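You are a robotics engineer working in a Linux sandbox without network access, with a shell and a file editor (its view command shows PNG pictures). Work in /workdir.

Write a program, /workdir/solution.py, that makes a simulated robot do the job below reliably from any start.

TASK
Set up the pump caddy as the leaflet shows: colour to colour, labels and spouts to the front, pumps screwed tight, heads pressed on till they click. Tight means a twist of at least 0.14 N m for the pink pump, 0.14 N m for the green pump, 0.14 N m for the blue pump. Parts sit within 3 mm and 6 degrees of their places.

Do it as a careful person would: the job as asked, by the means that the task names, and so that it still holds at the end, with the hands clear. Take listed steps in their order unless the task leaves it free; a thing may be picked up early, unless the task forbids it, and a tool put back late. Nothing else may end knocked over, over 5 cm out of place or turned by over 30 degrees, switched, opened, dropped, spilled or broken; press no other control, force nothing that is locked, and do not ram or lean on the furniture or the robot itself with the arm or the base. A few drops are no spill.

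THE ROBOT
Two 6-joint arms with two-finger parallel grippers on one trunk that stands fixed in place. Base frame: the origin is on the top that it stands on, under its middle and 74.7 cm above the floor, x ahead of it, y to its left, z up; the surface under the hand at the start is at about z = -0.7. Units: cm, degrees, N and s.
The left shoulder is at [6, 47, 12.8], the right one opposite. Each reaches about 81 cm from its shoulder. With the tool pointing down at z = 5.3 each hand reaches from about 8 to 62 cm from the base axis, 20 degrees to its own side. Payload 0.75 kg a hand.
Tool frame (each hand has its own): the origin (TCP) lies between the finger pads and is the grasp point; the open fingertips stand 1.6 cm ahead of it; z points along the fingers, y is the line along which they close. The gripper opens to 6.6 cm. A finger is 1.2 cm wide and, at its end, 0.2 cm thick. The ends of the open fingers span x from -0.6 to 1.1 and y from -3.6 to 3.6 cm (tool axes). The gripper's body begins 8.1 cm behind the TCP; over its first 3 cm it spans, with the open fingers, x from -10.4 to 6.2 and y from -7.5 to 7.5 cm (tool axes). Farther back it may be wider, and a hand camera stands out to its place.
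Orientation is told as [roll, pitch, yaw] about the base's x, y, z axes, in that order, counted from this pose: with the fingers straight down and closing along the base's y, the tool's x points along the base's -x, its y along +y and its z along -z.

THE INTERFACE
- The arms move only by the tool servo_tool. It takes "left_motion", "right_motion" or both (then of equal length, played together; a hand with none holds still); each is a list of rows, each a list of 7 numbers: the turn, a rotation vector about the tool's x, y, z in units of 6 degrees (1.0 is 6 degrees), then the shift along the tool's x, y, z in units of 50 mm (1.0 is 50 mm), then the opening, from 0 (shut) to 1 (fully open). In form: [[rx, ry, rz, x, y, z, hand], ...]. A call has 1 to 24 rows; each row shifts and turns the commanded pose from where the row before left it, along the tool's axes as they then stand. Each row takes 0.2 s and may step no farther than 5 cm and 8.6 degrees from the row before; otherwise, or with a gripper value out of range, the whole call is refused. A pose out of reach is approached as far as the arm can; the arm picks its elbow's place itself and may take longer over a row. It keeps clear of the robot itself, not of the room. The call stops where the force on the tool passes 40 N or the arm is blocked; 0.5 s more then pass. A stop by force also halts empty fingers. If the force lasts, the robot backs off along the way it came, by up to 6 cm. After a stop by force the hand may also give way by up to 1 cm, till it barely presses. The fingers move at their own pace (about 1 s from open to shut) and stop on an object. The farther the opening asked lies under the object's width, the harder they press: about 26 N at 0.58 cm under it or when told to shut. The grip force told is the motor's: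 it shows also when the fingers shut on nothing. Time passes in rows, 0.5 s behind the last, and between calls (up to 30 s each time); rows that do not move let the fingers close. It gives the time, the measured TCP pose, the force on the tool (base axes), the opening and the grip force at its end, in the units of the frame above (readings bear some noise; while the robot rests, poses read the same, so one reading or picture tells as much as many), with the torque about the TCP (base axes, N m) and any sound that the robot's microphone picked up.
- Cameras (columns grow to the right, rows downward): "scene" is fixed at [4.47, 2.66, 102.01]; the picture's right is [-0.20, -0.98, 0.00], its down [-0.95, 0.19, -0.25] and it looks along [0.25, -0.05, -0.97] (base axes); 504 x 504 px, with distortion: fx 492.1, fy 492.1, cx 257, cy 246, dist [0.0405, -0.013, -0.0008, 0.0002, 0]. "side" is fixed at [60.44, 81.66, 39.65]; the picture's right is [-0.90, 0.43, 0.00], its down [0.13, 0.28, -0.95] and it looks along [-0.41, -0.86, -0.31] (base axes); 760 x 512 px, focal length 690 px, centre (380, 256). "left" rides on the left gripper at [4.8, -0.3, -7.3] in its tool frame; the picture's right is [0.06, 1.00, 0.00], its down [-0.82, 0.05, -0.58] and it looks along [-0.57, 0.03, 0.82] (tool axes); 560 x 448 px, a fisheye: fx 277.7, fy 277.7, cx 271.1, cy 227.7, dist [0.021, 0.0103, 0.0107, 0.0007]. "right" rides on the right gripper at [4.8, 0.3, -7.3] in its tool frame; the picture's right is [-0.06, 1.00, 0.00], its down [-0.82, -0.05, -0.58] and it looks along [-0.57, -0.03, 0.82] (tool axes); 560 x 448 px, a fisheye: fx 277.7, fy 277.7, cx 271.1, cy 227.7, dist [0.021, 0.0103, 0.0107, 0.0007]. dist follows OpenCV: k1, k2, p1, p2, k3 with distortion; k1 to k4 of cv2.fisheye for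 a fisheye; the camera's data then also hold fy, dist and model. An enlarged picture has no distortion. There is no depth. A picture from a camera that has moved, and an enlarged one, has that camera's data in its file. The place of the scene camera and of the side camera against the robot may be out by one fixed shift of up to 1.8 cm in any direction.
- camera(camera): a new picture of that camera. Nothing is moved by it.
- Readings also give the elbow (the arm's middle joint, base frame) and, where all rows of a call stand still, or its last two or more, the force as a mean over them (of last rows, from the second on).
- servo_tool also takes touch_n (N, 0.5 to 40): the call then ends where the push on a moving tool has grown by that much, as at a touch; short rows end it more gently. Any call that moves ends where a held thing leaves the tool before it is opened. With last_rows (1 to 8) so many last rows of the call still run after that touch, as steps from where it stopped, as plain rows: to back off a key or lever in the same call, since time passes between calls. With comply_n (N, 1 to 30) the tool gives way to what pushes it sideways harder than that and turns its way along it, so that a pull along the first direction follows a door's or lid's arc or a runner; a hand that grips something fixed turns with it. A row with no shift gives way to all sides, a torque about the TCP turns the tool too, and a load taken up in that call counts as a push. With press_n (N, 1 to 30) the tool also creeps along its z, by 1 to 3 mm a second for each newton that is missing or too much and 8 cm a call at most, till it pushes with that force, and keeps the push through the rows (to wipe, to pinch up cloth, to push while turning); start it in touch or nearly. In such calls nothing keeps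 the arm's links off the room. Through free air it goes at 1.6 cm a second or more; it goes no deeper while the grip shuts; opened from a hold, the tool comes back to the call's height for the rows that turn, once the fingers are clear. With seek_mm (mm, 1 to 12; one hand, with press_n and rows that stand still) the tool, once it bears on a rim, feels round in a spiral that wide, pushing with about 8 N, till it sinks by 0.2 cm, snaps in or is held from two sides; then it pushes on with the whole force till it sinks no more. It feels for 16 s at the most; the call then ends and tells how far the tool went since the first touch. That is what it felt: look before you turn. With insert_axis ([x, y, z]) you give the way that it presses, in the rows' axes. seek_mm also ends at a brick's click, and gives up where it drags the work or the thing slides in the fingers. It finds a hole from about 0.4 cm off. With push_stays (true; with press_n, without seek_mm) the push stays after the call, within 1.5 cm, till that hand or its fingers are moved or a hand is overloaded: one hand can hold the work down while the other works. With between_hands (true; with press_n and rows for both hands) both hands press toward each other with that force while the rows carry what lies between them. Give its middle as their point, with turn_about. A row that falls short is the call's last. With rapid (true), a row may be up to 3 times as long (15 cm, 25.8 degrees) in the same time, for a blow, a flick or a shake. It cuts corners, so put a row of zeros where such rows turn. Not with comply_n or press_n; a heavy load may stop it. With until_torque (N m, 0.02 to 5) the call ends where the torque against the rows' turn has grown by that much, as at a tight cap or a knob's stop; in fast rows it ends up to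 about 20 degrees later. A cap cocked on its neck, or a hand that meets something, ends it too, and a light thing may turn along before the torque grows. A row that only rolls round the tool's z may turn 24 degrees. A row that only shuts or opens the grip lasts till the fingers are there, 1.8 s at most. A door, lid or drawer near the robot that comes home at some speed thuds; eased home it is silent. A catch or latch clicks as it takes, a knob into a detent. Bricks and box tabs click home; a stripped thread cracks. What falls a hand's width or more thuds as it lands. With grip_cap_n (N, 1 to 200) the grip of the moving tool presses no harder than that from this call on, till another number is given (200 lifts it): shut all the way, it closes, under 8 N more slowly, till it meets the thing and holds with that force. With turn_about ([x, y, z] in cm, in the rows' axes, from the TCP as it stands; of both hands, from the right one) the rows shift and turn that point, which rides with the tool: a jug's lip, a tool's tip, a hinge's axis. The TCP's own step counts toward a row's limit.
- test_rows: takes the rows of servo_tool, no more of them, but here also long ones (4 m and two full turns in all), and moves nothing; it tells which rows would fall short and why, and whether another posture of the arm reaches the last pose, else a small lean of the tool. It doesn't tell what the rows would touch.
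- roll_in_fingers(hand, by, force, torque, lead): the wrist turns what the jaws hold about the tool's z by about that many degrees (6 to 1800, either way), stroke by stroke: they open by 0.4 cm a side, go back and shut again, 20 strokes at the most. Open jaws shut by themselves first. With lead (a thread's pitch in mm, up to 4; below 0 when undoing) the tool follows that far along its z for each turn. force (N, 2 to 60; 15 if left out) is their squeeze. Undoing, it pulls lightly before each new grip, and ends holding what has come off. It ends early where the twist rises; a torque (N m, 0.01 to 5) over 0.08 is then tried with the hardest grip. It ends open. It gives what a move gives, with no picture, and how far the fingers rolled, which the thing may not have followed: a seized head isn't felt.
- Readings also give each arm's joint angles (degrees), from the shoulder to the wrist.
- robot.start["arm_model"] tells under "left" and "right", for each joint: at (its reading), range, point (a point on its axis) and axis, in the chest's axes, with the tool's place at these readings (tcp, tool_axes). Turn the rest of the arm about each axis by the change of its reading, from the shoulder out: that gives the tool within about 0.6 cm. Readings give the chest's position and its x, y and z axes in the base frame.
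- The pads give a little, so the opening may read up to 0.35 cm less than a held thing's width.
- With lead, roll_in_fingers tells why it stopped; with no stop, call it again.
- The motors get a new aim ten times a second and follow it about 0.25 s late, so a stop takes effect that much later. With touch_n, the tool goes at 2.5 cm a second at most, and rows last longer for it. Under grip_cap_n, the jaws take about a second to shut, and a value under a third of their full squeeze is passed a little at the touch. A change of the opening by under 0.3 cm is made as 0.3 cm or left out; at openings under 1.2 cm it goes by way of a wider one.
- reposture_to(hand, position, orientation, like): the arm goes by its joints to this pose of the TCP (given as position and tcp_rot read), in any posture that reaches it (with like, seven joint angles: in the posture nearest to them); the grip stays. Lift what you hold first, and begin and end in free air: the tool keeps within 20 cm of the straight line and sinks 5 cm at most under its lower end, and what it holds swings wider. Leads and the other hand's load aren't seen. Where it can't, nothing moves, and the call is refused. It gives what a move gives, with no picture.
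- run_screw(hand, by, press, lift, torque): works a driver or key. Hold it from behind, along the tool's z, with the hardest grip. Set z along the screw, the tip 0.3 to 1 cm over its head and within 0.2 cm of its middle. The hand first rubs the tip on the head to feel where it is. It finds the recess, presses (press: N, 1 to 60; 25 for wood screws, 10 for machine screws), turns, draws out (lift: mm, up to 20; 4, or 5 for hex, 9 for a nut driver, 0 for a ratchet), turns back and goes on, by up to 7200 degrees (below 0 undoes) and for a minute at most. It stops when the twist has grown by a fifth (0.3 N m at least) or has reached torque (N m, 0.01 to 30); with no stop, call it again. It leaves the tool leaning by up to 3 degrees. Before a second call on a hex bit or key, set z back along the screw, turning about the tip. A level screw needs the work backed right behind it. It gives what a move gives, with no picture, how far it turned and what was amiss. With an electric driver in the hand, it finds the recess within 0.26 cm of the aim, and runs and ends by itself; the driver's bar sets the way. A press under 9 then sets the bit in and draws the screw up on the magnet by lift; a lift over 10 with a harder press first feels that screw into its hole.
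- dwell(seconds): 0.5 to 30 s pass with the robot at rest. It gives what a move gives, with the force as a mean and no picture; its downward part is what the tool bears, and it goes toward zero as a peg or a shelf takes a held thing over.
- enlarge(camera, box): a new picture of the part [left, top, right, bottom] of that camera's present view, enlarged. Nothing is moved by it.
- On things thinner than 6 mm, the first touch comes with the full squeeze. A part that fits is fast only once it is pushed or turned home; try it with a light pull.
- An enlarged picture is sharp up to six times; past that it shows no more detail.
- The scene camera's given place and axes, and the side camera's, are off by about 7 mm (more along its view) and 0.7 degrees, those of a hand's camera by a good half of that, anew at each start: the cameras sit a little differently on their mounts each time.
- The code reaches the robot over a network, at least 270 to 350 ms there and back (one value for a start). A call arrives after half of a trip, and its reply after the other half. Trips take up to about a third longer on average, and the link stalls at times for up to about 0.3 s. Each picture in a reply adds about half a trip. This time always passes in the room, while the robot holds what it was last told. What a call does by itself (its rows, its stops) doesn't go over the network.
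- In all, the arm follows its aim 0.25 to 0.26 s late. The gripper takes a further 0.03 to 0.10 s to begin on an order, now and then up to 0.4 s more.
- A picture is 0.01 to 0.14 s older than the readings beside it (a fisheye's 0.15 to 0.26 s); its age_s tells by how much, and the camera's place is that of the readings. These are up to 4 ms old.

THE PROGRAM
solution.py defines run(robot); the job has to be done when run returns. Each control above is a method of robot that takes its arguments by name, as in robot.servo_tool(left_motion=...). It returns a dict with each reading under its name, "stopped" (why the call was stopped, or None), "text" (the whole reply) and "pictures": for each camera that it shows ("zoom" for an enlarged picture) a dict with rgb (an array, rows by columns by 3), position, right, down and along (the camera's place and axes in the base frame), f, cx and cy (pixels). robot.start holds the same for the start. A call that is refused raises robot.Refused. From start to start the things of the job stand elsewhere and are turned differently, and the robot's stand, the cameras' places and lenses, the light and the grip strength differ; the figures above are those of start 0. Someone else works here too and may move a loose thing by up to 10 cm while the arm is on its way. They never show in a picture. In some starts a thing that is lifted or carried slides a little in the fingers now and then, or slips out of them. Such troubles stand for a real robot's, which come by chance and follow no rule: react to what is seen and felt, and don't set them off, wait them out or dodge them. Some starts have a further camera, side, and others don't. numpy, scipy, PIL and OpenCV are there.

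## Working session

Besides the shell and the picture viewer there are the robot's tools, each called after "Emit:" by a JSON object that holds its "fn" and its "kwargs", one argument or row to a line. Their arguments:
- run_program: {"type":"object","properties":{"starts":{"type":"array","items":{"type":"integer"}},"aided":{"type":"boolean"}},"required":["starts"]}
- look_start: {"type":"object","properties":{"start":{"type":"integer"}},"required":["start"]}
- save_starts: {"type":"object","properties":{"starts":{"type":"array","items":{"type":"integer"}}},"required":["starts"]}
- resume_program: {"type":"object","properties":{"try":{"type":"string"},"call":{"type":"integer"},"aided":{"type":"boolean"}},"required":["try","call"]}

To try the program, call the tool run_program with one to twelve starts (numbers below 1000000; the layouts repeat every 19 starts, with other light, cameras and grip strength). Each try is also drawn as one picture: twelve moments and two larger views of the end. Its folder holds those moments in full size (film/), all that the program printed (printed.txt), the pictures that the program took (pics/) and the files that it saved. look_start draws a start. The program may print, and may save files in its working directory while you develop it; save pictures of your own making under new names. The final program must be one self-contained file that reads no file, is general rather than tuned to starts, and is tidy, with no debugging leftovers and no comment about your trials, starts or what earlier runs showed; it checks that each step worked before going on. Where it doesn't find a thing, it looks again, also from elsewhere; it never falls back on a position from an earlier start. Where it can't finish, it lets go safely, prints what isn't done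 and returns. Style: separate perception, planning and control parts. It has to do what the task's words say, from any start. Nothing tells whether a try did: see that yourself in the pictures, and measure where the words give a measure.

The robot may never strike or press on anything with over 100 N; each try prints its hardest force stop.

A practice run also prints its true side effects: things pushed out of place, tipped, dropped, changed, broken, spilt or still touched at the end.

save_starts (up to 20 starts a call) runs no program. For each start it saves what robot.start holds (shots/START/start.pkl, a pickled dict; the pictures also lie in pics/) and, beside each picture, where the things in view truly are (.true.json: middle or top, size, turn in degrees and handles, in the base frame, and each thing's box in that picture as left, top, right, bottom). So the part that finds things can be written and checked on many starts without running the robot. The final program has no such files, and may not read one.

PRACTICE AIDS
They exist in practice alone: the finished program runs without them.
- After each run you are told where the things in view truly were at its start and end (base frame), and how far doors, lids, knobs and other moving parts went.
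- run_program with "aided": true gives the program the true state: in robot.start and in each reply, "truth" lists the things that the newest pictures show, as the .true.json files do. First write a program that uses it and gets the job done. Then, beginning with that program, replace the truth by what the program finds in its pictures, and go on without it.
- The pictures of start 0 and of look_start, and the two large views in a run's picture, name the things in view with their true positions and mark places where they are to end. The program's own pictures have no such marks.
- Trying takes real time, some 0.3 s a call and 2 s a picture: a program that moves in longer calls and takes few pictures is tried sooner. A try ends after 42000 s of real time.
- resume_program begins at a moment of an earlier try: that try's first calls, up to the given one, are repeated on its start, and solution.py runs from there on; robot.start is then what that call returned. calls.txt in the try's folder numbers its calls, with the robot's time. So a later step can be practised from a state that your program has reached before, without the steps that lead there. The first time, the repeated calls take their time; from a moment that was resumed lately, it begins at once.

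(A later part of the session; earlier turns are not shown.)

```bash
cd /workdir && cat src/25_parts.py src/50_planning.py
```

```text
class Grip:
    """A way to hold a part: `tool` is the tool's pose in the part's frame."""

    def __init__(self, point, closing_deg, lean_deg, pad, width, cost=0.0):
        """The pad point (in the tool's frame) lies on the part's point; the fingers lean about their closing line."""
        closing = rot(Z * closing_deg * DEG) @ Y
        along = rot(closing * lean_deg * DEG) @ -Z
        R = np.c_[np.cross(closing, along), closing, along]
        self.tool, self.point = pose(R, point - R @ pad), np.asarray(point, float)
        self.lean, self.width = lean_deg, width
        self.cost = cost + (lean_deg / 35) ** 2 * (1.0 if lean_deg < 0 else 1.5)


class Part(Thing):
    """One of the things to be put together. `pose` is None until it has been found."""

    kind = None
    FULL_TURN = 2 * math.pi
    period = FULL_TURN  # turned about its own axis by this, its outline is the same; 0 if round
    turns = (0.0,)  # turns about its own axis that make no difference to the job
    ups = (Z,)  # which of its own directions may point up when it lies loose
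    mass = 0.02  # kg
    spare = 1.6  # how much wider than the part the fingers open to take it
    approach = 5.0  # the straight stretch along the fingers before a grip and after letting go
    gates = ()  # the heights over its seat at which it has to find its way into an opening, the highest first
    proud = 0.0  # how high over its seat it stands until it is screwed or pressed home
    play = 0.12  # how far from where its seat is thought to be it can sit
    seating_force = 6.0  # N
    grips = ()

    def __init__(self, colour, shape, seat, host):
        super().__init__(f"{colour} {self.kind}" if colour else self.kind, shape, None)
        self.colour = colour
        self.own_seat, self.host = seat, host  # its place in the frame of the thing that takes it
        self.seated = False  # whether the last look showed it in its seat
        self.caught = False  # whether a thread or a catch holds it there
        self.fastened = not self.proud
        self.last_seen = np.zeros(3)
        self.body = [s for s in shape.solids if s.edge == colour or not colour]
        corners = np.vstack([s.vertices for s in self.body])
        self.middle = (corners.min(0) + corners.max(0)) / 2

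    @property
    def seat(self):
        return self.host.pose @ self.own_seat

    @property
    def upright(self):
        return tilt_of(self.pose) < 25 * DEG

    @property
    def ready_to_seat(self):
        return True

    @property
    def done(self):
        return self.seated and self.fastened and self.faces_front

    @property
    def faces_front(self):
        return not self.period or min(abs(wrap(yaw_of(self.pose) - turn)) for turn in self.turns) < 4.5 * DEG

    @property
    def turned_to_fit(self):
        return self.faces_front

    def turn_told_by(self, points):
        """Whether these points of its outline show how it is turned about its own axis."""
        return True

    def shows_to(self, eye, others):
        """How well a camera there would see whether it sits right, from 0 to 1."""
        return 1.0

    def over_seat(self, place, within=1.5):
        ready = not isinstance(self.host, Part) or self.host.seated
        return ready and place is not None and np.linalg.norm(place[:2, 3] - self.seat[:2, 3]) < within

    def note(self, place):
        """Takes in a measured pose. In its seat the part stands upright, within its play."""
        self.pose, self.last_seen = place, place[:3, 3]
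        self.seated = (self.over_seat(place, 0.2 + self.play) and self.ready_to_seat and self.turned_to_fit
                       and tilt_of(place) < 5 * DEG and -0.4 < self.height_over_seat < 0.3 + 1.3 * self.proud)
        if self.seated:
            offset = np.clip((place - self.seat)[:3, 3], [-self.play, -self.play, 0], [self.play, self.play, 2 * self.proud])
            self.pose = level_pose(*self.seat[:3, 3] + offset, yaw_of(place))
        elif not self.over_seat(place):
            self.caught, self.fastened = False, not self.proud

    @property
    def height_over_seat(self):
        """Of its highest point."""
        return apply(self.pose, self.shape.vertices)[:, 2].max() - apply(self.seat, self.shape.vertices)[:, 2].max()

    def lose(self):
        if self.pose is not None:
            self.last_seen = self.pose[:3, 3]
        self.pose, self.seated = None, False

    def resting(self, up, yaw, x, y, ground):
        """The pose in which it rests on the ground with its middle over (x, y)."""
        R = rot(Z * yaw) @ rot_between(up, Z)
        middle = R @ self.middle
        return pose(R, [x - middle[0], y - middle[1], ground - (self.shape.vertices @ R[2]).min()])

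    def rests(self):
        """Which of its own directions may point up when it is put down on the way, the preferred one first."""
        return [Z] if self.upright else [Z, self.pose[2, :3]]

    def lift(self, place):
        """How far it is to be drawn straight up from this pose."""
        return 2.0 + (self.gates[0] if self.over_seat(place) else 0.0)


class Trough(Part):
    kind, period, turns, gates = "trough", math.pi, (0.0, math.pi), (CADDY_SIZE[2] - SLOT_FLOOR,)
    grips = [Grip([x, 0, TROUGH_SIZE[2]], 0, lean, [0.3, 0, 1.0], TROUGH_SIZE[1], abs(x + 2.5) / 5)
             for x in (-2.5, 0.0, 2.5) for lean in (0, -15, -30, -45, 15, 30)]

    def __init__(self, caddy):
        super().__init__(None, trough_shape(), level_pose(0, SLOT_Y, SLOT_FLOOR), caddy)


class Bottle(Part):
    kind, period, ups, gates = "bottle", math.pi / 2, (Z, Y), (CADDY_SIZE[2] - POCKET_FLOOR,)
    mass, approach, seating_force = 0.2, 6.5, 10.0
    grips = [Grip([0, 0, z], closing, lean, [0.2, 0, 0.6], BOTTLE_WIDTH, cost)
             for z, cost, leans in ((7.4, 0.0, (0, -15, -30, -45, 15, 30)), (6.0, 0.5, (-45, -60, -75, 45, 60)), (5.0, 0.0, (-90, 90)))
             for closing in (0, 90, 180, 270) for lean in leans]

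    def __init__(self, colour, caddy, x):
        super().__init__(colour, bottle_shape(colour), level_pose(x, POCKET_Y, POCKET_FLOOR), caddy)
        self.forget_label()

    @property
    def ready_to_seat(self):
        return self.label_known

    def shows_to(self, eye, others):
        """Counts the sides that may bear the label."""
        normals = np.array([self.pose[:3, :3] @ rot(Z * k * math.pi / 2) @ -Y
                            for k in ([0] if self.label_known else np.flatnonzero(self.sides >= min(0, self.sides.max())))])
        points = apply(self.pose, LABEL_HEIGHT * Z) + normals * BOTTLE_WIDTH / 2
        return (ramp((unit(eye - points) * normals).sum(1), 0.3, 0.5) * ~hidden(eye, points, others)).sum()

    def lose(self):
        super().lose()
        self.forget_label()

    def forget_label(self):
        self.label_known, self.shape = False, bottle_shape(self.colour)
        self.sides = np.zeros(4)  # for each side, from the front round to the right: above 0 a label, below 0 plain

    def note_sides(self, verdicts):
        """Takes in what a picture showed of its sides, and turns the pose's front to the label once that is sure."""
        self.sides = self.sides + verdicts
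        best, second = np.argsort(-self.sides, kind="stable")[:2]
        self.label_known = self.sides[best] > max(0, self.sides[second]) or self.sides[best] == 0 > self.sides[second]
        self.shape = bottle_shape(self.colour, self.label_known)
        if self.label_known:
            self.pose, self.sides = self.pose @ pose(rot(Z * best * math.pi / 2)), np.roll(self.sides, -best)
        self.note(self.pose)


class Pump(Part):
    kind, period, turns, ups = "pump", 0.0, np.arange(24) * 15 * DEG, (Z, unit([0, 1, 0.17]))
    gates = (TUBE_LENGTH + BOTTLE_HEIGHT - COLLAR_SEAT, BOTTLE_HEIGHT - COLLAR_SEAT)
    proud, play = 0.75, 0.25
    grips = [Grip([0, 0, 0.85], 0, lean, [0.0 if lean == 0 else 0.25, 0, 1.0], 2 * COLLAR_RADIUS)
             for lean in (0, -15, -30, -45, -60, 15, 30, 45)]
    twisting_grips = [Grip([0, 0, 1.0], closing, 0, [0, 0, 1.0], 2 * COLLAR_RADIUS) for closing in range(0, 360, 10)]

    def __init__(self, colour, bottle):
        super().__init__(colour, pump_shape(colour), level_pose(0, 0, COLLAR_SEAT), bottle)

    def resting(self, up, yaw, x, y, ground):
        """Upright, it hangs in the rack."""
        return level_pose(x, y, RACK_HEIGHT, yaw) if up[2] == 1 else super().resting(up, yaw, x, y, ground)

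    def rests(self):
        return [] if self.upright else [self.pose[2, :3]]

    def lift(self, place):
        return super().lift(place) if self.over_seat(place) or tilt_of(place) > 25 * DEG else TUBE_LENGTH + 1.5


class Head(Part):
    kind, ups, gates, spare, approach = "head", (Z,), (STEM_TOP - HEAD_SEAT,), 1.2, 4.5
    proud, play, seating_force = 0.4, 0.25, 10.0
    grips = [Grip([0, 0, 1.75], side + off, lean, [0.2, 0, 0.8], 2 * HEAD_RADIUS, (off / 40) ** 2)
             for side in (90, 270) for off in (0, -18, 18, -35, 35) for lean in (0, -15, -30, -45, 15, 30, 45)]
    pressing_grips = [Grip([0, 0, 1.75], side + off, lean, [0.2, 0, 0.8], 2 * HEAD_RADIUS, cost + (off / 40) ** 2 + abs(lean) / 3)
                      for side, cost in ((90, 0.4), (270, 0.0)) for off in (0, -18, 18, -35, 35) for lean in (0, -8, 8, -15, 15)]

    def __init__(self, colour, pump):
        super().__init__(colour, head_shape(colour), level_pose(0, 0, HEAD_SEAT), pump)

    @property
    def seat(self):
        """The spout points to the caddy's front, however the pump is turned."""
        return pose(position=apply(self.host.pose, self.own_seat[:3, 3]))

    @property
    def turned_to_fit(self):
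        return True

    def turn_told_by(self, points):
        return (points[:, 1] < -2.0).sum() >= 7

    def shows_to(self, eye, others):
        """The spout does not stand out against a thing of its own colour."""
        spout = apply(self.pose, box_corners((-0.7, 0.7), (-2.5, -3.4, -SPOUT_REACH), (1.75,)))
        return 1.0 - hidden(eye, spout, others, colour=self.colour).mean()


def ground_level(x, y):
    """The height of the surface on which a loose thing rests."""
    if abs(x) < CADDY_SIZE[0] / 2 and abs(y) < CADDY_SIZE[1] / 2:
        return CADDY_SIZE[2]
    return 0.0 if y > BOARD_FRONT else -BOARD_THICKNESS


def in_work_area(x, y):
    return abs(x) < 52 and -34 < y < LEAFLET_FOOT


class World:
    """What is known about the work place. `base` is the pose of the robot's base frame in it."""

    def __init__(self, order, base):
        self.base = base
        self.caddy = Thing("caddy", caddy_shape(order), np.eye(4))
        self.leaflet = Thing("leaflet", leaflet_shape(), np.eye(4))
        self.rack = None
        self.trough = Trough(self.caddy)
        self.bottles = [Bottle(colour, self.caddy, k * POCKET_PITCH) for colour, k in zip(order, (-1, 0, 1))]
        self.pumps = [Pump(bottle.colour, bottle) for bottle in self.bottles]
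        self.heads = [Head(pump.colour, pump) for pump in self.pumps]
        self.steps = [[self.trough], self.bottles, self.pumps, self.heads]
        self.parts = sum(self.steps, [])

    def add_rack(self):
        """The rack stands under the pumps that hang in it."""
        points = np.array([p.pose[:2, 3] for p in self.pumps if p.pose is not None and p.upright and not p.seated])
        if len(points) > 1:
            a, b = max(itertools.combinations(points, 2), key=lambda ends: np.linalg.norm(ends[0] - ends[1]))
            place = level_pose(*(a + b) / 2, 0, heading(b - a) - math.pi / 2)
            self.rack = Thing("rack", rack_shape(), place)

    def things(self, *without):
        """The things on the work top whose poses are known."""
        return [t for t in (self.caddy, self.leaflet, self.rack, *self.parts)
                if t is not None and t.pose is not None and t not in without]

    def obstacles(self, *without):
        fixtures = (("top", WORK_TOP, np.eye(4)), ("next", NEXT_STATION, np.eye(4)), ("stands", ROBOT_STANDS, self.base))
        return self.things(*without) + [Thing(*fixture) for fixture in fixtures]


# ======================================================================================
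# Planning
# ======================================================================================

FINGER_SKIN = np.vstack([Solid(FINGER_WEDGE).skin(0.5), Solid(FINGER_KNUCKLE).skin(1.2)])
BODY_SKIN = np.vstack([solid.skin(1.8) for solid in HAND_BODY.solids])
FOREARM_RADIUS = 4.0
SAFE_LEVEL = BOTTLE_HEIGHT + 2.5
PARKED = np.array([-24.0, -25.0, 105.0, 0.0, 100.0, -24.0])  # each arm beside its own shoulder, out of the view


def is_parked(arm):
    return abs(arm.q - PARKED).max() < 8


def finger_points(opening):
    one = FINGER_SKIN + [0, opening / 2, 0]
    return np.vstack([one, one * [1, -1, 1]])


class Space:
    """Tells how near points come to a set of things."""

    def __init__(self, things):
        placed = [(solid, thing.pose) for thing in things for solid in thing.shape.solids]
        self.middles = np.array([apply(T, solid.middle) for solid, T in placed])
        self.radii = np.array([solid.radius for solid, _ in placed])
        self.normals = [solid.normals @ T[:3, :3].T for solid, T in placed]
        self.offsets = [solid.offsets + normals @ T[:3, 3] for (solid, T), normals in zip(placed, self.normals)]

    def clearance(self, points, limit=4.0):
        bounds = cdist(self.middles, points) - self.radii[:, None]
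        for k in np.flatnonzero(bounds.min(1) < limit):
            near = points[bounds[k] < limit]
            if len(near):
                limit = min(limit, (near @ self.normals[k].T - self.offsets[k]).max(1).min())
        return limit


def strain(q):
    """How awkward a posture is for precise work; infinite where the arm should not go."""
    if q is None or not (abs(q[0]) < 120 and -95 < q[1] < 66 and 25 < q[2] < 165 and abs(q[3]) < 150
                         and 14 < q[4] < 123 and abs(q[5]) < 168):
        return math.inf
    return (max(0, 55 - q[2]) / 25) ** 2 + (max(0, 40 - q[4]) / 25) ** 2 + (q[3] / 110) ** 2 + 0.4 * (q[5] / 165) ** 4


def arm_clearance(arm, space, q, opening, load=None):
    """How near the hand, its load (points in the tool's frame) and the forearm come to things."""
    tool = arm.tool_at(q)
    points = [finger_points(opening), BODY_SKIN] + ([load] if load is not None else [])
    joints = apply(arm.calibration.base, arm.kinematics.chain(q)[1][[2, 4]])
    return min(space.clearance(apply(tool, np.vstack(points))),
               space.clearance(np.linspace(*joints, 9), 4.0 + FOREARM_RADIUS) - FOREARM_RADIUS)


def stride(arm, start, end):
    """About how far the hand's outer parts move between two postures."""
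    poses = [arm.kinematics.forward(q) for q in np.linspace(start, end, 5)]
    twists = np.array([twist_between(a, b) for a, b in zip(poses, poses[1:])])
    return np.linalg.norm(twists[:, :3], axis=1).sum(), np.linalg.norm(twists[:, 3:], axis=1).sum()


def raised(arm, q, level):
    """The posture with the tool no lower than the level, drawn towards the shoulder if need be."""
    tool = arm.tool_at(q)
    if tool[2, 3] > level - 0.5:
        return q
    inward = unit((arm.shoulder - tool[:3, 3]) * [1, 1, 0])
    for pull in range(0, 21, 2):
        higher = arm.solve(shifted(tool, Z * (level - tool[2, 3]) + inward * pull))
        if strain(higher) < math.inf:
            return higher
    return None


def ways_up(arm, q, level):
    """Ways from a posture up to a level: straight up, or else first a step aside."""
    yield [q, raised(arm, q, level)]
    tool = arm.tool_at(q)
    inward = unit((arm.shoulder - tool[:3, 3]) * [1, 1, 0])
    for distance, turn in itertools.product((7, 13), (0, 45, -45, 80, -80, 110, -110)):
        aside = arm.solve(shifted(tool, rot(Z * turn * DEG) @ inward * distance))
        if strain(aside) < math.inf:
            yield [q, aside, raised(arm, aside, level)]


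def plan_route(arm, world, goal, margin=2.0):
    """Postures between which the joints can move evenly to the goal without touching anything."""
    space = Space(world.obstacles(arm.held))
    load = apply(arm.hold, arm.held.shape.skin) if arm.held else None

    @functools.lru_cache(maxsize=None)
    def clearance(q):
        return arm_clearance(arm, space, np.array(q), arm.width, load)

    ends = [(arm.tool_at(q)[:3, 3], clearance(tuple(q))) for q in (arm.q, goal)]

    def free(route, margin):
        if any(q is None for q in route):
            return False
        for start, end in zip(route, route[1:]):
            shift, turn = stride(arm, start, end)
            for q in np.linspace(start, end, 2 + int((shift + 12 * turn) / 1.5)):
                here = arm.tool_at(q)[:3, 3]
                needed = min([margin] + [gap - 0.15 for point, gap in ends if np.linalg.norm(here - point) < 12])
                if clearance(tuple(q)) < needed:
                    return False
        return True

    levels = np.arange(min(point[2] for point, _ in ends), 42, 3.0)
    if np.linalg.norm((ends[0][0] - ends[1][0])[:2]) > 9:  # go over the tallest loose part, wherever it may have been put
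        points = finger_points(arm.width) if load is None else load
        high = SAFE_LEVEL - min((points @ arm.tool_at(q)[2, :3]).min() for q in (arm.q, goal))
        levels = np.r_[np.arange(high, 42, 3.0), levels[levels < high][::-1]]
    for needed, count in ((margin, 1), (margin, None), (0.55 * margin, None)):
        for level in levels:
            up, down = (next((way for way in itertools.islice(ways_up(arm, q, level), count) if free(way, needed)), None)
                        for q in (arm.q, goal))
            if up and down and free([up[-1], down[-1]], needed):
                route = up + down[::-1]
                return [q for last, q in zip(route, route[1:]) if q is not last]
    raise Trouble(f"the {arm.side} arm has no free way")


Leg = collections.namedtuple("Leg", "arm grip start end cost final")  # an arm takes a part at `start` to `end`


def opening_for(part, grip):
    return min(grip.width + part.spare, FULL_OPENING) if grip.width else 0.0


def backed(tool, distance):
    return tool @ pose(position=-Z * distance)


def stand_off(arm, tool, distance):
    """The tool drawn back along its fingers; near the end of the arm's reach also leant towards the shoulder."""
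    axis = unit(np.cross(Z, arm.shoulder - tool[:3, 3]))
    for lean in (0, 2, 4, 6, 8):
        leant = nudged(backed(tool, distance), np.r_[0, 0, 0, axis * lean * DEG])
        q = arm.solve(leant)
        if q is not None and q[2] > 36:
            break
    return leant


class GripPlanner:
    """Chooses the arm and the grip for moving a part, by way of free spots if no one grip will do."""

    RELAY_COST, SPOTS = 2.5, 10

    def __init__(self, arms, world, part):
        self.world, self.part = world, part
        self.space = Space(world.obstacles(part))
        self.holds = list(itertools.product(arms, filter(self.fits, part.grips)))
        self.known_costs = {}

    def fits(self, grip):
        """Whether the open hand slides over the part to this grip without meeting it."""
        own = Space([self.part.at(np.eye(4))])
        points = np.vstack([finger_points(opening_for(self.part, grip)), BODY_SKIN])
        return all(own.clearance(apply(backed(grip.tool, back), points)) > 0.2 for back in (0, 1.5, 3))

    def cost_at(self, arm, grip, place):
        """What it costs to take or leave the part at this pose; infinite if that cannot be done."""
        tool = place @ grip.tool
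        if tool[2, 2] > -0.2:
            return math.inf
        key = (arm.side, *np.round(tool[:3].ravel() + 1e-6, 2))
        if key not in self.known_costs:
            self.known_costs[key] = self.tool_cost(arm, tool, opening_for(self.part, grip), self.part.lift(place))
        return self.known_costs[key]

    def tool_cost(self, arm, tool, opening, lift):
        postures = []
        for T in (tool, backed(tool, self.part.approach), shifted(tool, Z * lift)):
            postures.append(arm.solve(T))
            if strain(postures[-1]) == math.inf or abs(postures[-1] - postures[0]).max() > 45:
                return math.inf
        tips = self.space.clearance(apply(tool, finger_points(opening)), 1.0)
        body = min(self.space.clearance(apply(tool, BODY_SKIN), 2.0),
                   arm_clearance(arm, self.space, postures[1], opening) + 0.4)
        if tips < 0.1 or body < 0.35:
            return math.inf
        return 0.5 * (strain(postures[0]) + max(map(strain, postures))) + max(0, 0.5 - tips) + max(0, 2 - body)

    def options(self, place):
        """For each hold its least cost at this pose, and how the part is thought turned for that."""
        ways = [place @ pose(rot(Z * turn)) for turn in self.part.turns]
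        costs = np.array([[self.cost_at(arm, grip, way) for way in ways] for arm, grip in self.holds])
        return costs.min(1), [ways[k] for k in costs.argmin(1)]

    def spots(self, up):
        """Resting poses on the roomiest parts of the work top, each with what it costs."""
        part, space = self.part, Space(self.world.obstacles(self.part)[:-3] + self.world.obstacles()[-2:])
        found = []
        for x, y in itertools.product(np.arange(-26, 20, 5), (-16.0, -5.0, 1.0, 7.0, 12.0, 16.0)):
            places = []
            for yaw in np.arange(0, part.FULL_TURN, 30 * DEG) if ground_level(x, y) <= 0 else ():
                place = part.resting(up, yaw, x, y, ground_level(x, y))
                points = apply(place, part.shape.skin)
                room = min(space.clearance(points), np.linalg.norm(points[:, :2] - self.world.base[:2, 3], axis=1).min() - 9)
                if room > 2.0 and abs(points[:, 1] - BOARD_FRONT).min() > 1.0:
                    places.append((0.3 * (4 - room) + 0.02 * np.linalg.norm(place[:2, 3] - part.seat[:2, 3]), place))
            if places:
                found.append(places)
        return sum(sorted(found, key=lambda places: min(cost for cost, _ in places))[:self.SPOTS], [])

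    def plan(self, setbacks):
        """The next leg of the part's way to its seat. `setbacks` adds to the cost of holds that have failed."""
        part = self.part
        grip_costs = np.array([grip.cost for _, grip in self.holds])
        takes, starts = self.options(part.pose)
        takes = takes + [setbacks.get(hold, 0) for hold in self.holds]
        leaves, ends = self.options(part.seat)
        leaves = leaves + grip_costs
        goals = [(leaves if part.ready_to_seat else leaves + math.inf, ends)]
        for up in part.rests():
            if (takes + goals[0][0]).min() < takes.min() + leaves.min() + self.RELAY_COST:
                break
            known = np.min([leaves] + [costs for costs, _ in goals], axis=0)
            spots = [(extra, *self.options(place)) for extra, place in self.spots(up)]
            for _ in range(2):
                onward = [self.RELAY_COST + extra + (costs + known).min() for extra, costs, _ in spots]
                arrivals = [costs + 0.3 * grip_costs + more for (_, costs, _), more in zip(spots, onward)]
                known = np.min([known] + arrivals, axis=0)
            goals += [(costs, ways) for costs, (_, _, ways) in zip(arrivals, spots)]
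            if min((takes + costs).min() for costs, _ in goals) < 12:
                break
        totals = np.array([takes + costs for costs, _ in goals])
        goal, hold = np.unravel_index(totals.argmin(), totals.shape)
        if totals[goal, hold] == math.inf:
            raise Trouble(f"no arm can bring the {part.name} to its place")
        return Leg(*self.holds[hold], starts[hold], goals[goal][1][hold], totals[goal, hold], goal == 0)


def plan_on_seat(arms, world, part, grips, rolled=None):
    """The arm and the grip for working on a part in its seat; if `rolled` is given, with the wrist turned so far."""
    space, options = Space(world.obstacles(part, part.host)), []
    for arm, grip in itertools.product(arms, grips):
        tool = part.pose @ grip.tool
        postures = [arm.solve(tool), arm.solve(stand_off(arm, tool, part.approach))]
        cost = sum(map(strain, postures)) / 2 + grip.cost + 0.3 * is_parked(arm)
        if cost < math.inf:
            room = min(arm_clearance(arm, space, q, opening_for(part, grip)) for q in postures)
            cost += 0 if rolled is None else abs(postures[0] @ arm.kinematics.roll - rolled) / 30
            options += [(cost + max(0, 1 - room), arm, grip)] if room > 0.1 else []
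    if not options:
        raise Trouble(f"no arm gets at the {part.name} in its place")
    return min(options, key=lambda option: option[0])[1:]


def far_seats_first(parts):
    """An order in which the hand need not reach over the parts that it has already put in."""
    source = np.mean([part.last_seen for part in parts], axis=0)
    return sorted(parts, key=lambda part: -np.linalg.norm(part.seat[:3, 3] - source))


def aimed_view(arm, target, azimuth, slope, distance):
    """The tool's pose from which the hand camera looks at a point from that bearing and slope (0: from above)."""
    outward = np.array([math.cos(azimuth), math.sin(azimuth), 0])
    eye = target + distance * (outward * math.sin(slope) + Z * math.cos(slope))
    lean = slope - 25 * DEG
    along = -Z * math.cos(lean) - outward * math.sin(lean)
    closing = np.cross(outward, Z)
    R = np.c_[np.cross(closing, along), closing, along]
    return pose(R, eye - R @ arm.calibration.mount[:3, 3])


View = collections.namedtuple("View", "cost arm posture eye")


def plan_views(arms, world, target, slopes, distance, margin=2.5):
    """The views that the hand cameras can get of a point, from these slopes in degrees."""
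    space, views = Space(world.obstacles()), []
    for arm, azimuth, slope in itertools.product(arms, np.arange(0, 360, 20) * DEG, slopes):
        tool = aimed_view(arm, target, azimuth, slope * DEG, distance)
        q = arm.solve(tool)
        if strain(q) < math.inf and arm_clearance(arm, space, q, FULL_OPENING) > margin:
            views.append(View(strain(q) + 0.6 * is_parked(arm), arm, q, apply(tool, arm.calibration.mount[:3, 3])))
    return views


def best_view(views, gain, taken):
    """The view that gains most, away from those already taken; None if there is none worth taking."""
    gains = [(gain(view.eye), view) for view in views if all(np.linalg.norm(view.eye - other.eye) > 7 for other in taken)]
    worth = [(gained - 0.3 * view.cost, view) for gained, view in gains if gained > 0.5]
    return max(worth, key=lambda option: option[0])[1] if worth else None
```

```bash
cd /workdir && cat src/30_vision.py src/32_search.py
```

```text
# ======================================================================================
# Perception: pictures
# ======================================================================================

HUE_RANGES = {"pink": (318, 366), "green": (88, 160), "blue": (198, 240)}


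def ramp(value, low, high):
    return np.clip((value - low) / (high - low), 0, 1)


class Picture:
    """A white-balanced picture with its lens. `pose` is the camera's: x right, y down, z along the view."""

    def __init__(self, data, white=None):
        self.f = np.array([data["f"], data.get("fy", data["f"])])
        self.centre = np.array([data["cx"], data["cy"]])
        self.fisheye = data.get("model") == "fisheye"
        self.dist = np.asarray(data.get("dist", np.zeros(5)), float)
        self.told = rigid(pose(np.c_[data["right"], data["down"], data["along"]], data["position"]))
        self.pose = self.told
        self.white = self.white_of(data["rgb"]) if white is None else white
        self.rgb = (data["rgb"] / self.white).astype(np.float32)
        self.size = np.array(self.rgb.shape[1::-1])
        self.hsv = cv2.cvtColor(cv2.GaussianBlur(self.rgb, (0, 0), 0.6), cv2.COLOR_RGB2HSV)
        self._masks = {}

    @staticmethod
    def white_of(rgb):
        pixels = cv2.blur(rgb, (3, 3)).reshape(-1, 3).astype(float)
        darkest = pixels.min(1)
        return np.maximum(np.median(pixels[darkest >= np.percentile(darkest, 96)], axis=0), 1.0)

    def mask(self, colour):
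        """How well each pixel fits the colour, from 0 to 1."""
        if colour not in self._masks:
            hue, saturation, value = cv2.split(self.hsv)
            low, high = HUE_RANGES[colour]
            off = abs((hue - (low + high) / 2 + 180) % 360 - 180) - (high - low) / 2
            self._masks[colour] = (ramp(off, 6, -2) * ramp(saturation, 0.14, 0.26)
                                   * ramp(saturation * value, 0.03, 0.06)).astype(np.float32)
        return self._masks[colour]

    def greyness(self, board_saturation):
        """How much greyer than the work board each pixel is, from 0 to 1."""
        share = cv2.GaussianBlur(self.hsv[..., 1], (0, 0), 0.8) / board_saturation
        return ramp(share, 0.85, 0.55).astype(np.float32)

    def lens(self, local):
        """Pixels of points given in the camera's frame."""
        x, y, z = local[..., 0], local[..., 1], local[..., 2]
        if self.fisheye:
            r = np.maximum(np.hypot(x, y), 1e-9)
            angle = np.arctan2(r, z)
            scale = angle * np.polyval(np.r_[self.dist[3::-1], 1], np.minimum(angle, 1.4) ** 2) / r
            return np.stack([x * scale, y * scale], -1) * self.f + self.centre
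        x, y = x / np.maximum(z, 1e-3), y / np.maximum(z, 1e-3)
        k1, k2, p1, p2, k3 = self.dist
        r2 = np.minimum(x * x + y * y, 1.5)
        scale = 1 + r2 * (k1 + r2 * (k2 + r2 * k3))
        return np.stack([x * scale + 2 * p1 * x * y + p2 * (r2 + 2 * x * x),
                         y * scale + 2 * p2 * x * y + p1 * (r2 + 2 * y * y)], -1) * self.f + self.centre

    def project(self, points):
        return self.lens(apply(inverse(self.pose), points))

    def rays(self, pixels):
        pixels = np.asarray(pixels, float)
        flat = (pixels - self.centre) / self.f
        for _ in range(8):
            r = np.maximum(np.linalg.norm(flat, axis=-1, keepdims=True), 1e-9)
            local = np.concatenate([flat / r * np.sin(r), np.cos(r)] if self.fisheye else [flat, np.ones_like(r)], -1)
            flat = flat + 0.8 * (pixels - self.lens(local)) / self.f
        return unit(local) @ self.pose[:3, :3].T

    def on_level(self, pixels, z):
        """The points at height z that show at these pixels."""
        rays, eye = self.rays(pixels), self.pose[:3, 3]
        return eye + rays * ((z - eye[2]) / np.minimum(rays[..., 2:], -1e-3))

    def shows(self, pixels, margin=3.0):
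        inside = np.all((pixels > margin) & (pixels < self.size - 1 - margin), axis=-1)
        if self.fisheye:
            inside &= np.linalg.norm((pixels - self.centre) / self.f, axis=-1) < 1.06
        return inside

    @staticmethod
    def sample(layer, pixels):
        pixels = np.atleast_2d(pixels).astype(np.float32)
        grid = pixels if pixels.ndim == 3 else pixels[:, None]
        values = cv2.remap(layer, grid, None, cv2.INTER_LINEAR, borderMode=cv2.BORDER_REPLICATE)
        return values if pixels.ndim == 3 else values[:, 0]


# ======================================================================================
# Perception: fitting models to the edges in a picture
# ======================================================================================

def hidden(eye, points, things, own=None, skip=None, colour=None):
    """Which points the things hide from the eye. Solids of `colour` also blot out what lies before them."""
    result, rays = np.zeros(len(points), bool), points - eye
    lengths = np.linalg.norm(rays, axis=1)
    for thing in things:
        local_eye, local_rays = apply(inverse(thing.pose), eye), rays @ thing.pose[:3, :3]
        for solid in thing.shape.solids:
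            if solid is skip and thing is own:
                continue
            to_middle = solid.middle - local_eye
            near = np.linalg.norm(np.cross(local_rays, to_middle), axis=1) < (solid.radius + 0.3) * lengths
            near &= ~result
            if near.any():
                enter, leave = solid.crossing(local_eye, local_rays[near], -0.03 if thing is own else 0.12)
                end = np.inf if colour in COLOURS and solid.edge == colour else 1 - 0.3 / lengths[near]
                result[near] = (enter < leave) & (leave > 0) & (enter < end)
    return result


def expected_edges(picture, thing, things, spacing):
    """Points on the thing's visible edges, about `spacing` pixels apart.

    Gives the points in the thing's frame, the edges' outward normals in the picture, their looks and weights.
    """
    eye = picture.pose[:3, 3]
    local_eye = apply(inverse(thing.pose), eye)
    lines = [(s.outline(local_eye), s, s) for s in thing.shape.solids if s.edge]
    lines += [(m.points, m, None) for m in thing.shape.marks if unit(local_eye - m.middle) @ m.normal > 0.15]
    found = []
    for line, source, solid in lines:
        line = np.vstack([line, line[:1]])
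        corners = picture.project(apply(thing.pose, line))
        run = np.r_[0, np.cumsum(np.minimum(np.linalg.norm(np.diff(corners, axis=0), axis=1), 600) + 1e-6)]
        stops = np.linspace(0, run[-1], int(np.clip(run[-1] / spacing, 12, 160)), endpoint=False) + spacing / 3
        points, before, after = (np.stack([np.interp((stops + d) % run[-1], run, line[:, k]) for k in range(3)], -1)
                                 for d in (0, -1.0, 1.0))
        world = apply(thing.pose, points)
        pixels = picture.project(world)
        along = unit(picture.project(apply(thing.pose, after)) - picture.project(apply(thing.pose, before)))
        normals = along[:, ::-1] * [1, -1]
        inward = picture.project(apply(thing.pose, points + 0.02 * (source.middle - points))) - pixels
        normals *= -source.way * np.sign((normals * inward).sum(1))[:, None]
        keep = picture.shows(pixels, 5)
        if keep.any():
            keep[keep] = ~hidden(eye, world[keep], things, thing, solid, source.edge if solid else None)
        if keep.any():
            found.append((points[keep], normals[keep], source.edge, source.weight))
    return found


def find_edges(picture, pixels, normals, look, reach):
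    """Searches across each expected edge. Gives how far off the edge lies (pixels) and how sure that is."""
    steps = np.arange(-math.ceil(reach) - 3.5, math.ceil(reach) + 3.51, 0.5)
    grid = pixels[:, None] + steps[None, :, None] * normals[:, None]
    side = normals[:, None, ::-1] * [1, -1]
    rgb = sum(picture.sample(picture.rgb, grid + k * side) for k in (-1, 0, 1)) / 3

    def at(profile, offset):
        return profile[:, 6 + offset:profile.shape[1] - 6 + offset]

    def flanks(profile):
        return sum(at(profile, -k) for k in (3, 4, 5, 6)) / 4, sum(at(profile, k) for k in (3, 4, 5, 6)) / 4

    slope = np.linalg.norm(at(rgb, 2) + at(rgb, 1) - at(rgb, -1) - at(rgb, -2), axis=-1) / 2
    inner, outer = flanks(rgb.mean(-1))
    plain = ramp(slope / (inner + outer + 0.1), 0.03, 0.12)
    if picture.fisheye:
        plain *= ramp(outer, 0.15, 0.25)
    if look in COLOURS:
        fits = ramp(np.subtract(*flanks(picture.sample(picture.mask(look), grid))), 0.3, 0.8) * ramp(slope, 0.01, 0.05)
    elif look == "any":
        fits = plain
    else:
        fits = ramp((inner - outer) / (inner + outer + 0.1) * (1 if look == "light" else -1), 0.015, 0.08)
        if picture.fisheye and look == "light":
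            fits *= ramp(inner, 0.2, 0.3)
    if reach < 3 and look != "dark":
        fits = np.maximum(fits, 0.5 * plain)  # gloss and shade can spoil an edge's look
    peak = (slope[:, 1:-1] >= slope[:, :-2]) & (slope[:, 1:-1] > slope[:, 2:])
    places = steps[7:-7]
    merit = peak * (fits * np.sqrt(slope))[:, 1:-1] * np.exp(-0.7 * (places / reach) ** 2)
    rows, best = np.arange(len(pixels)), merit.argmax(1)
    left, middle, right = (slope[rows, best + k] for k in range(3))
    offsets = places[best] + 0.25 * (left - right) / np.minimum(left - 2 * middle + right, -1e-9)
    sure = np.where(merit[rows, best] > 0, fits[rows, best + 1], 0.0)
    return np.where(sure > 0, offsets, 0.0), sure


class Fit:
    """Adjusts the camera's pose and the poses of the uncertain things until their edges lie on the picture's.

    `camera_spread` is the covariance of the camera's pose, None if that is fixed; `riders` move with the
    camera and only hide things.
    Afterwards `poses`, `spreads`, `support` (the share of a thing's visible edge points that were met), `count`
    (how many were) and `met` (which) hold the outcome by the things' names, the camera's spread under "camera".
    """

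    EDGE_NOISE = 1.0  # pixels; generous, since neighbouring samples err alike
    LEAST_REACH = 2.2

    def __init__(self, picture, things, camera_spread=None, riders=(), spacing=5.0):
        self.picture, self.spacing = picture, spacing
        self.riders = [t.at(seen=False) for t in riders]
        self.things = [t.at(t.pose, t.spread, t.seen) for t in things] + self.riders
        self.free = [("camera", picture, camera_spread)] if camera_spread is not None else []
        self.free += [(t.name, t, t.spread) for t in self.things if t.spread is not None]
        self.priors = [owner.pose for _, owner, _ in self.free]
        self.slots = {name: slice(6 * k, 6 * k + 6) for k, (name, _, _) in enumerate(self.free)}
        self.weight = self.prior_weight = np.linalg.inv(block_diag(*[covariance for _, _, covariance in self.free]))
        self.match(self.LEAST_REACH)
        widest = np.clip(2.5 * self.blur(), 4.0, 60.0)
        for reach in np.geomspace(widest, self.LEAST_REACH, 2 + int(math.log(widest / self.LEAST_REACH, 1.7))):
            self.match(reach)
            for share in (0.6, 0.35, 0.25):
                self.adjust(max(share * reach, 0.6))
        self.report()

    def match(self, reach):
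        self.matches = []
        for thing in self.things:
            edges = expected_edges(self.picture, thing, self.things, self.spacing) if thing.seen else []
            for points, normals, look, weight in edges:
                pixels = self.picture.project(apply(thing.pose, points))
                offsets, sure = find_edges(self.picture, pixels, normals, look, reach)
                self.matches.append((thing, points, normals, (pixels * normals).sum(1) + offsets, sure, weight))

    def misses(self, thing, points, normals, targets):
        return targets - (self.picture.project(apply(thing.pose, points)) * normals).sum(1)

    def rates(self, thing, points, normals):
        """How far each edge point moves across its edge for each unknown."""
        world = apply(thing.pose, points)
        across = (self.picture.project(world[None] + np.vstack([np.zeros(3), 1e-3 * np.eye(3)])[:, None]) * normals).sum(-1)
        gradient = (across[1:] - across[0]).T / 1e-3
        J = np.zeros((len(points), len(self.weight)))
        if "camera" in self.slots:
            J[:, self.slots["camera"]] = -np.c_[gradient, np.cross(world - self.picture.pose[:3, 3], gradient)]
        if thing.name in self.slots:
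            J[:, self.slots[thing.name]] = np.c_[gradient, np.cross(world - thing.pose[:3, 3], gradient)]
        return J

    def blur(self):
        """How many pixels the edges may lie from where they are expected."""
        if not self.matches:
            return 0.0
        J = np.vstack([self.rates(*match[:3]) for match in self.matches])
        return math.sqrt((J @ np.linalg.inv(self.prior_weight) * J).sum(1).mean())

    def adjust(self, tolerance):
        weight = self.prior_weight.copy()
        pull = weight @ np.concatenate([twist_between(owner.pose, prior)
                                        for (_, owner, _), prior in zip(self.free, self.priors)])
        for thing, points, normals, targets, sure, trust in self.matches:
            J, miss = self.rates(thing, points, normals), self.misses(thing, points, normals, targets)
            w = sure * trust / (1 + (miss / tolerance) ** 2) ** 2 / max(self.EDGE_NOISE, tolerance) ** 2
            weight += J.T @ (J * w[:, None])
            pull += J.T @ (miss * w)
        step, camera = np.linalg.solve(weight, pull), self.picture.pose
        for name, owner, _ in self.free:
            owner.pose = nudged(owner.pose, step[self.slots[name]])
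        for rider in self.riders:
            rider.pose = self.picture.pose @ inverse(camera) @ rider.pose
        self.weight = weight

    def report(self):
        covariance = np.linalg.inv(self.weight)
        self.spreads = {name: covariance[s, s] for name, s in self.slots.items()}
        self.poses = {t.name: t.pose for t in self.things}
        self.count, expected = (dict.fromkeys(self.poses, 0.0) for _ in range(2))
        self.met = dict.fromkeys(self.poses, np.zeros((0, 3)))
        for thing, points, normals, targets, sure, trust in self.matches:
            good = (abs(self.misses(thing, points, normals, targets)) < 1.3) & (sure > 0.25)
            self.met[thing.name] = np.vstack([self.met[thing.name], points[good]])
            self.count[thing.name] += trust * good.sum()
            expected[thing.name] += trust * len(good)
        self.support = {name: count / max(expected[name], 1.0) for name, count in self.count.items()}


# ======================================================================================
# Perception: searching a picture for the caddy and the parts
# ======================================================================================

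def blobs(layer):
    """The pixels of each connected patch of a layer."""
    count, labels, boxes, _ = cv2.connectedComponentsWithStats((layer > 0.4).astype(np.uint8))
    return [np.argwhere(labels[y:y + h, x:x + w] == k)[:, ::-1] + [x, y]
            for k, (x, y, w, h, area) in enumerate(boxes) if k and area >= 6]


def caddy_guesses(picture, robot_at):
    """Poses that the caddy may have, facing the robot, each with its colours' order: three colour strips in a row."""
    strips = []
    for colour in COLOURS:
        strips.append([])
        for pixels in blobs(picture.mask(colour)):
            points = picture.on_level(pixels[::1 + len(pixels) // 400], CADDY_SIZE[2])
            sizes, ways = np.linalg.eigh(np.cov(points[:, :2].T))
            width, length = np.sqrt(12 * np.maximum(sizes, 0))
            if 2.0 < length < 7.0 and width < 0.5 * length:
                strips[-1].append((points.mean(0), ways[:, 1], colour))
    guesses = []
    for trio in itertools.product(*strips):
        middle = np.mean([point for point, _, _ in trio], axis=0)
        right = unit(np.cross(middle - robot_at, Z))
        trio = sorted(trio, key=lambda strip: strip[0] @ right)
        span = trio[2][0] - trio[0][0]
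        fault = (abs(np.linalg.norm(span) / (2 * POCKET_PITCH) - 1) / 0.2 + np.linalg.norm(trio[1][0] - middle) / 0.8
                 + max(1 - abs(way @ unit(span[:2])) for _, way, _ in trio) / 0.1)
        if fault < 2:
            place = level_pose(*middle[:2], 0, heading(span)) @ level_pose(0, -STRIP_Y, 0)
            guesses.append((fault, place, [colour for _, _, colour in trio]))
    return [guess[1:] for guess in sorted(guesses, key=lambda guess: guess[0])]


def paint(picture, place, solids, corner, size, scale):
    """The solids' silhouette, in a window of the picture that begins at `corner` and is scaled."""
    canvas = np.zeros((size[1], size[0]), np.uint8)
    for solid in solids:
        pixels = (picture.project(apply(place, solid.vertices)) + 0.5) * scale - 0.5 - corner
        hull = cv2.convexHull(np.round(np.clip(pixels, -9000, 9000) * 16).astype(np.int32))
        cv2.fillConvexPoly(canvas, hull, 255, cv2.LINE_8, 4)
    return canvas.astype(np.float32) / 255


class Search:
    """Compares a part's silhouette with the pixels of its colour. A perfect match scores 1."""

    PIXELS_PER_CM, RIM = 6.0, 0.7

    def __init__(self, picture, part, others, distance, board_saturation):
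        self.picture, self.part = picture, part
        self.scale = min(self.PIXELS_PER_CM * distance / picture.f[0], 2.0)
        self.rim = max(2, round(self.RIM * self.scale * picture.f[0] / distance))
        own = picture.mask(part.colour) if part.colour else picture.greyness(board_saturation)
        own = self.filled(cv2.resize(own, None, fx=self.scale, fy=self.scale, interpolation=cv2.INTER_AREA))
        size = own.shape[::-1]
        taken, covered = np.zeros_like(own), np.zeros_like(own)
        for other in others:
            alike = not part.colour or getattr(other, "colour", None) == part.colour
            silhouette = paint(picture, other.pose, other.shape.solids, 0, size, self.scale)
            layer = taken if alike else covered
            if alike or isinstance(other, Part):
                np.maximum(layer, cv2.dilate(silhouette, np.ones((3, 3))), out=layer)
        self.own = own * (1 - taken)
        self.inside = np.maximum(self.own, 0.55 * np.maximum(covered, taken * own))

    @staticmethod
    def filled(layer):
        outlines = cv2.findContours((layer > 0.4).astype(np.uint8), cv2.RETR_CCOMP, cv2.CHAIN_APPROX_SIMPLE)
        for outline, links in zip(outlines[0], outlines[1][0] if outlines[0] else []):
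            if links[3] >= 0 and cv2.contourArea(outline) < 60 * Search.PIXELS_PER_CM ** 2:
                cv2.drawContours(layer, [outline], 0, 1.0, cv2.FILLED)
        return layer

    @staticmethod
    def window(layer, corner, size):
        shift = np.array([[1, 0, -corner[0]], [0, 1, -corner[1]]], np.float32)
        return cv2.warpAffine(layer, shift, (int(size[0]), int(size[1])), flags=cv2.INTER_NEAREST)

    def match(self, place, play):
        """The best score within `play` scaled pixels of this pose, and the pose shifted to there."""
        picture, body = self.picture, self.part.body
        pixels = picture.project(apply(place, np.vstack([s.vertices for s in body]))) * self.scale
        corner = np.floor(pixels.min(0)).astype(int) - self.rim - 1
        size = np.ceil(pixels.max(0)).astype(int) + self.rim + 2 - corner
        if size.max() > 600:
            return 0.0, place
        shape = paint(picture, place, body, corner, size, self.scale)
        rim = cv2.dilate(shape, cv2.getStructuringElement(cv2.MORPH_ELLIPSE, (2 * self.rim + 1,) * 2)) - shape
        inside, around = (cv2.matchTemplate(self.window(layer, corner - play, size + 2 * play), template, cv2.TM_CCORR)
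                          for layer, template in ((self.inside, shape), (self.own, rim)))
        _, score, _, best = cv2.minMaxLoc((inside - 0.8 * around) / max(shape.sum(), 1.0))
        middle = apply(place, self.part.middle)
        moved = picture.on_level(picture.project(middle) + (np.array(best) - play) / self.scale, middle[2])
        return score, shifted(place, moved - middle)

    def candidates(self):
        """Resting poses that explain a patch of the part's colour, the best for each patch, best first."""
        part, found = self.part, []
        for pixels in blobs(self.own):
            if len(pixels) < (1.0 if part.colour else 3.0) * (self.rim / self.RIM) ** 2:
                continue
            centre = (pixels.mean(0) + 0.5) / self.scale - 0.5
            play = np.minimum(np.ptp(pixels, axis=0) // 2 + 2, 60)
            tried = []
            for up in part.ups:
                height = apply(part.resting(up, 0, 0, 0, 0), part.middle)[2]
                x, y, _ = self.picture.on_level(centre, height)
                ground = ground_level(x, y)
                x, y, _ = self.picture.on_level(centre, height + ground)
                if not in_work_area(x, y - 6):
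                    continue
                period = part.period if abs(up[2]) == 1 else part.FULL_TURN
                for yaw in np.arange(0, max(period, 0.1), 15 * DEG):
                    tried.append((*self.match(part.resting(up, yaw, x, y, ground), play), up))
            for up in part.ups:
                fitting = [(score, place) for score, place, way in tried if way is up and score > 0.3
                           and in_work_area(*apply(place, part.middle)[:2])]
                if fitting:
                    found.append(self.polish(max(fitting, key=lambda match: match[0])[1]))
        return sorted(found, key=lambda match: -match[0])

    def polish(self, place):
        for step in (6 * DEG, 2.5 * DEG):
            middle = pose(position=apply(place, self.part.middle))
            score, place = max((self.match(middle @ pose(rot(Z * turn)) @ inverse(middle) @ place, 3)
                                for turn in (0, -step, step)), key=lambda match: match[0])
        return score, place
```

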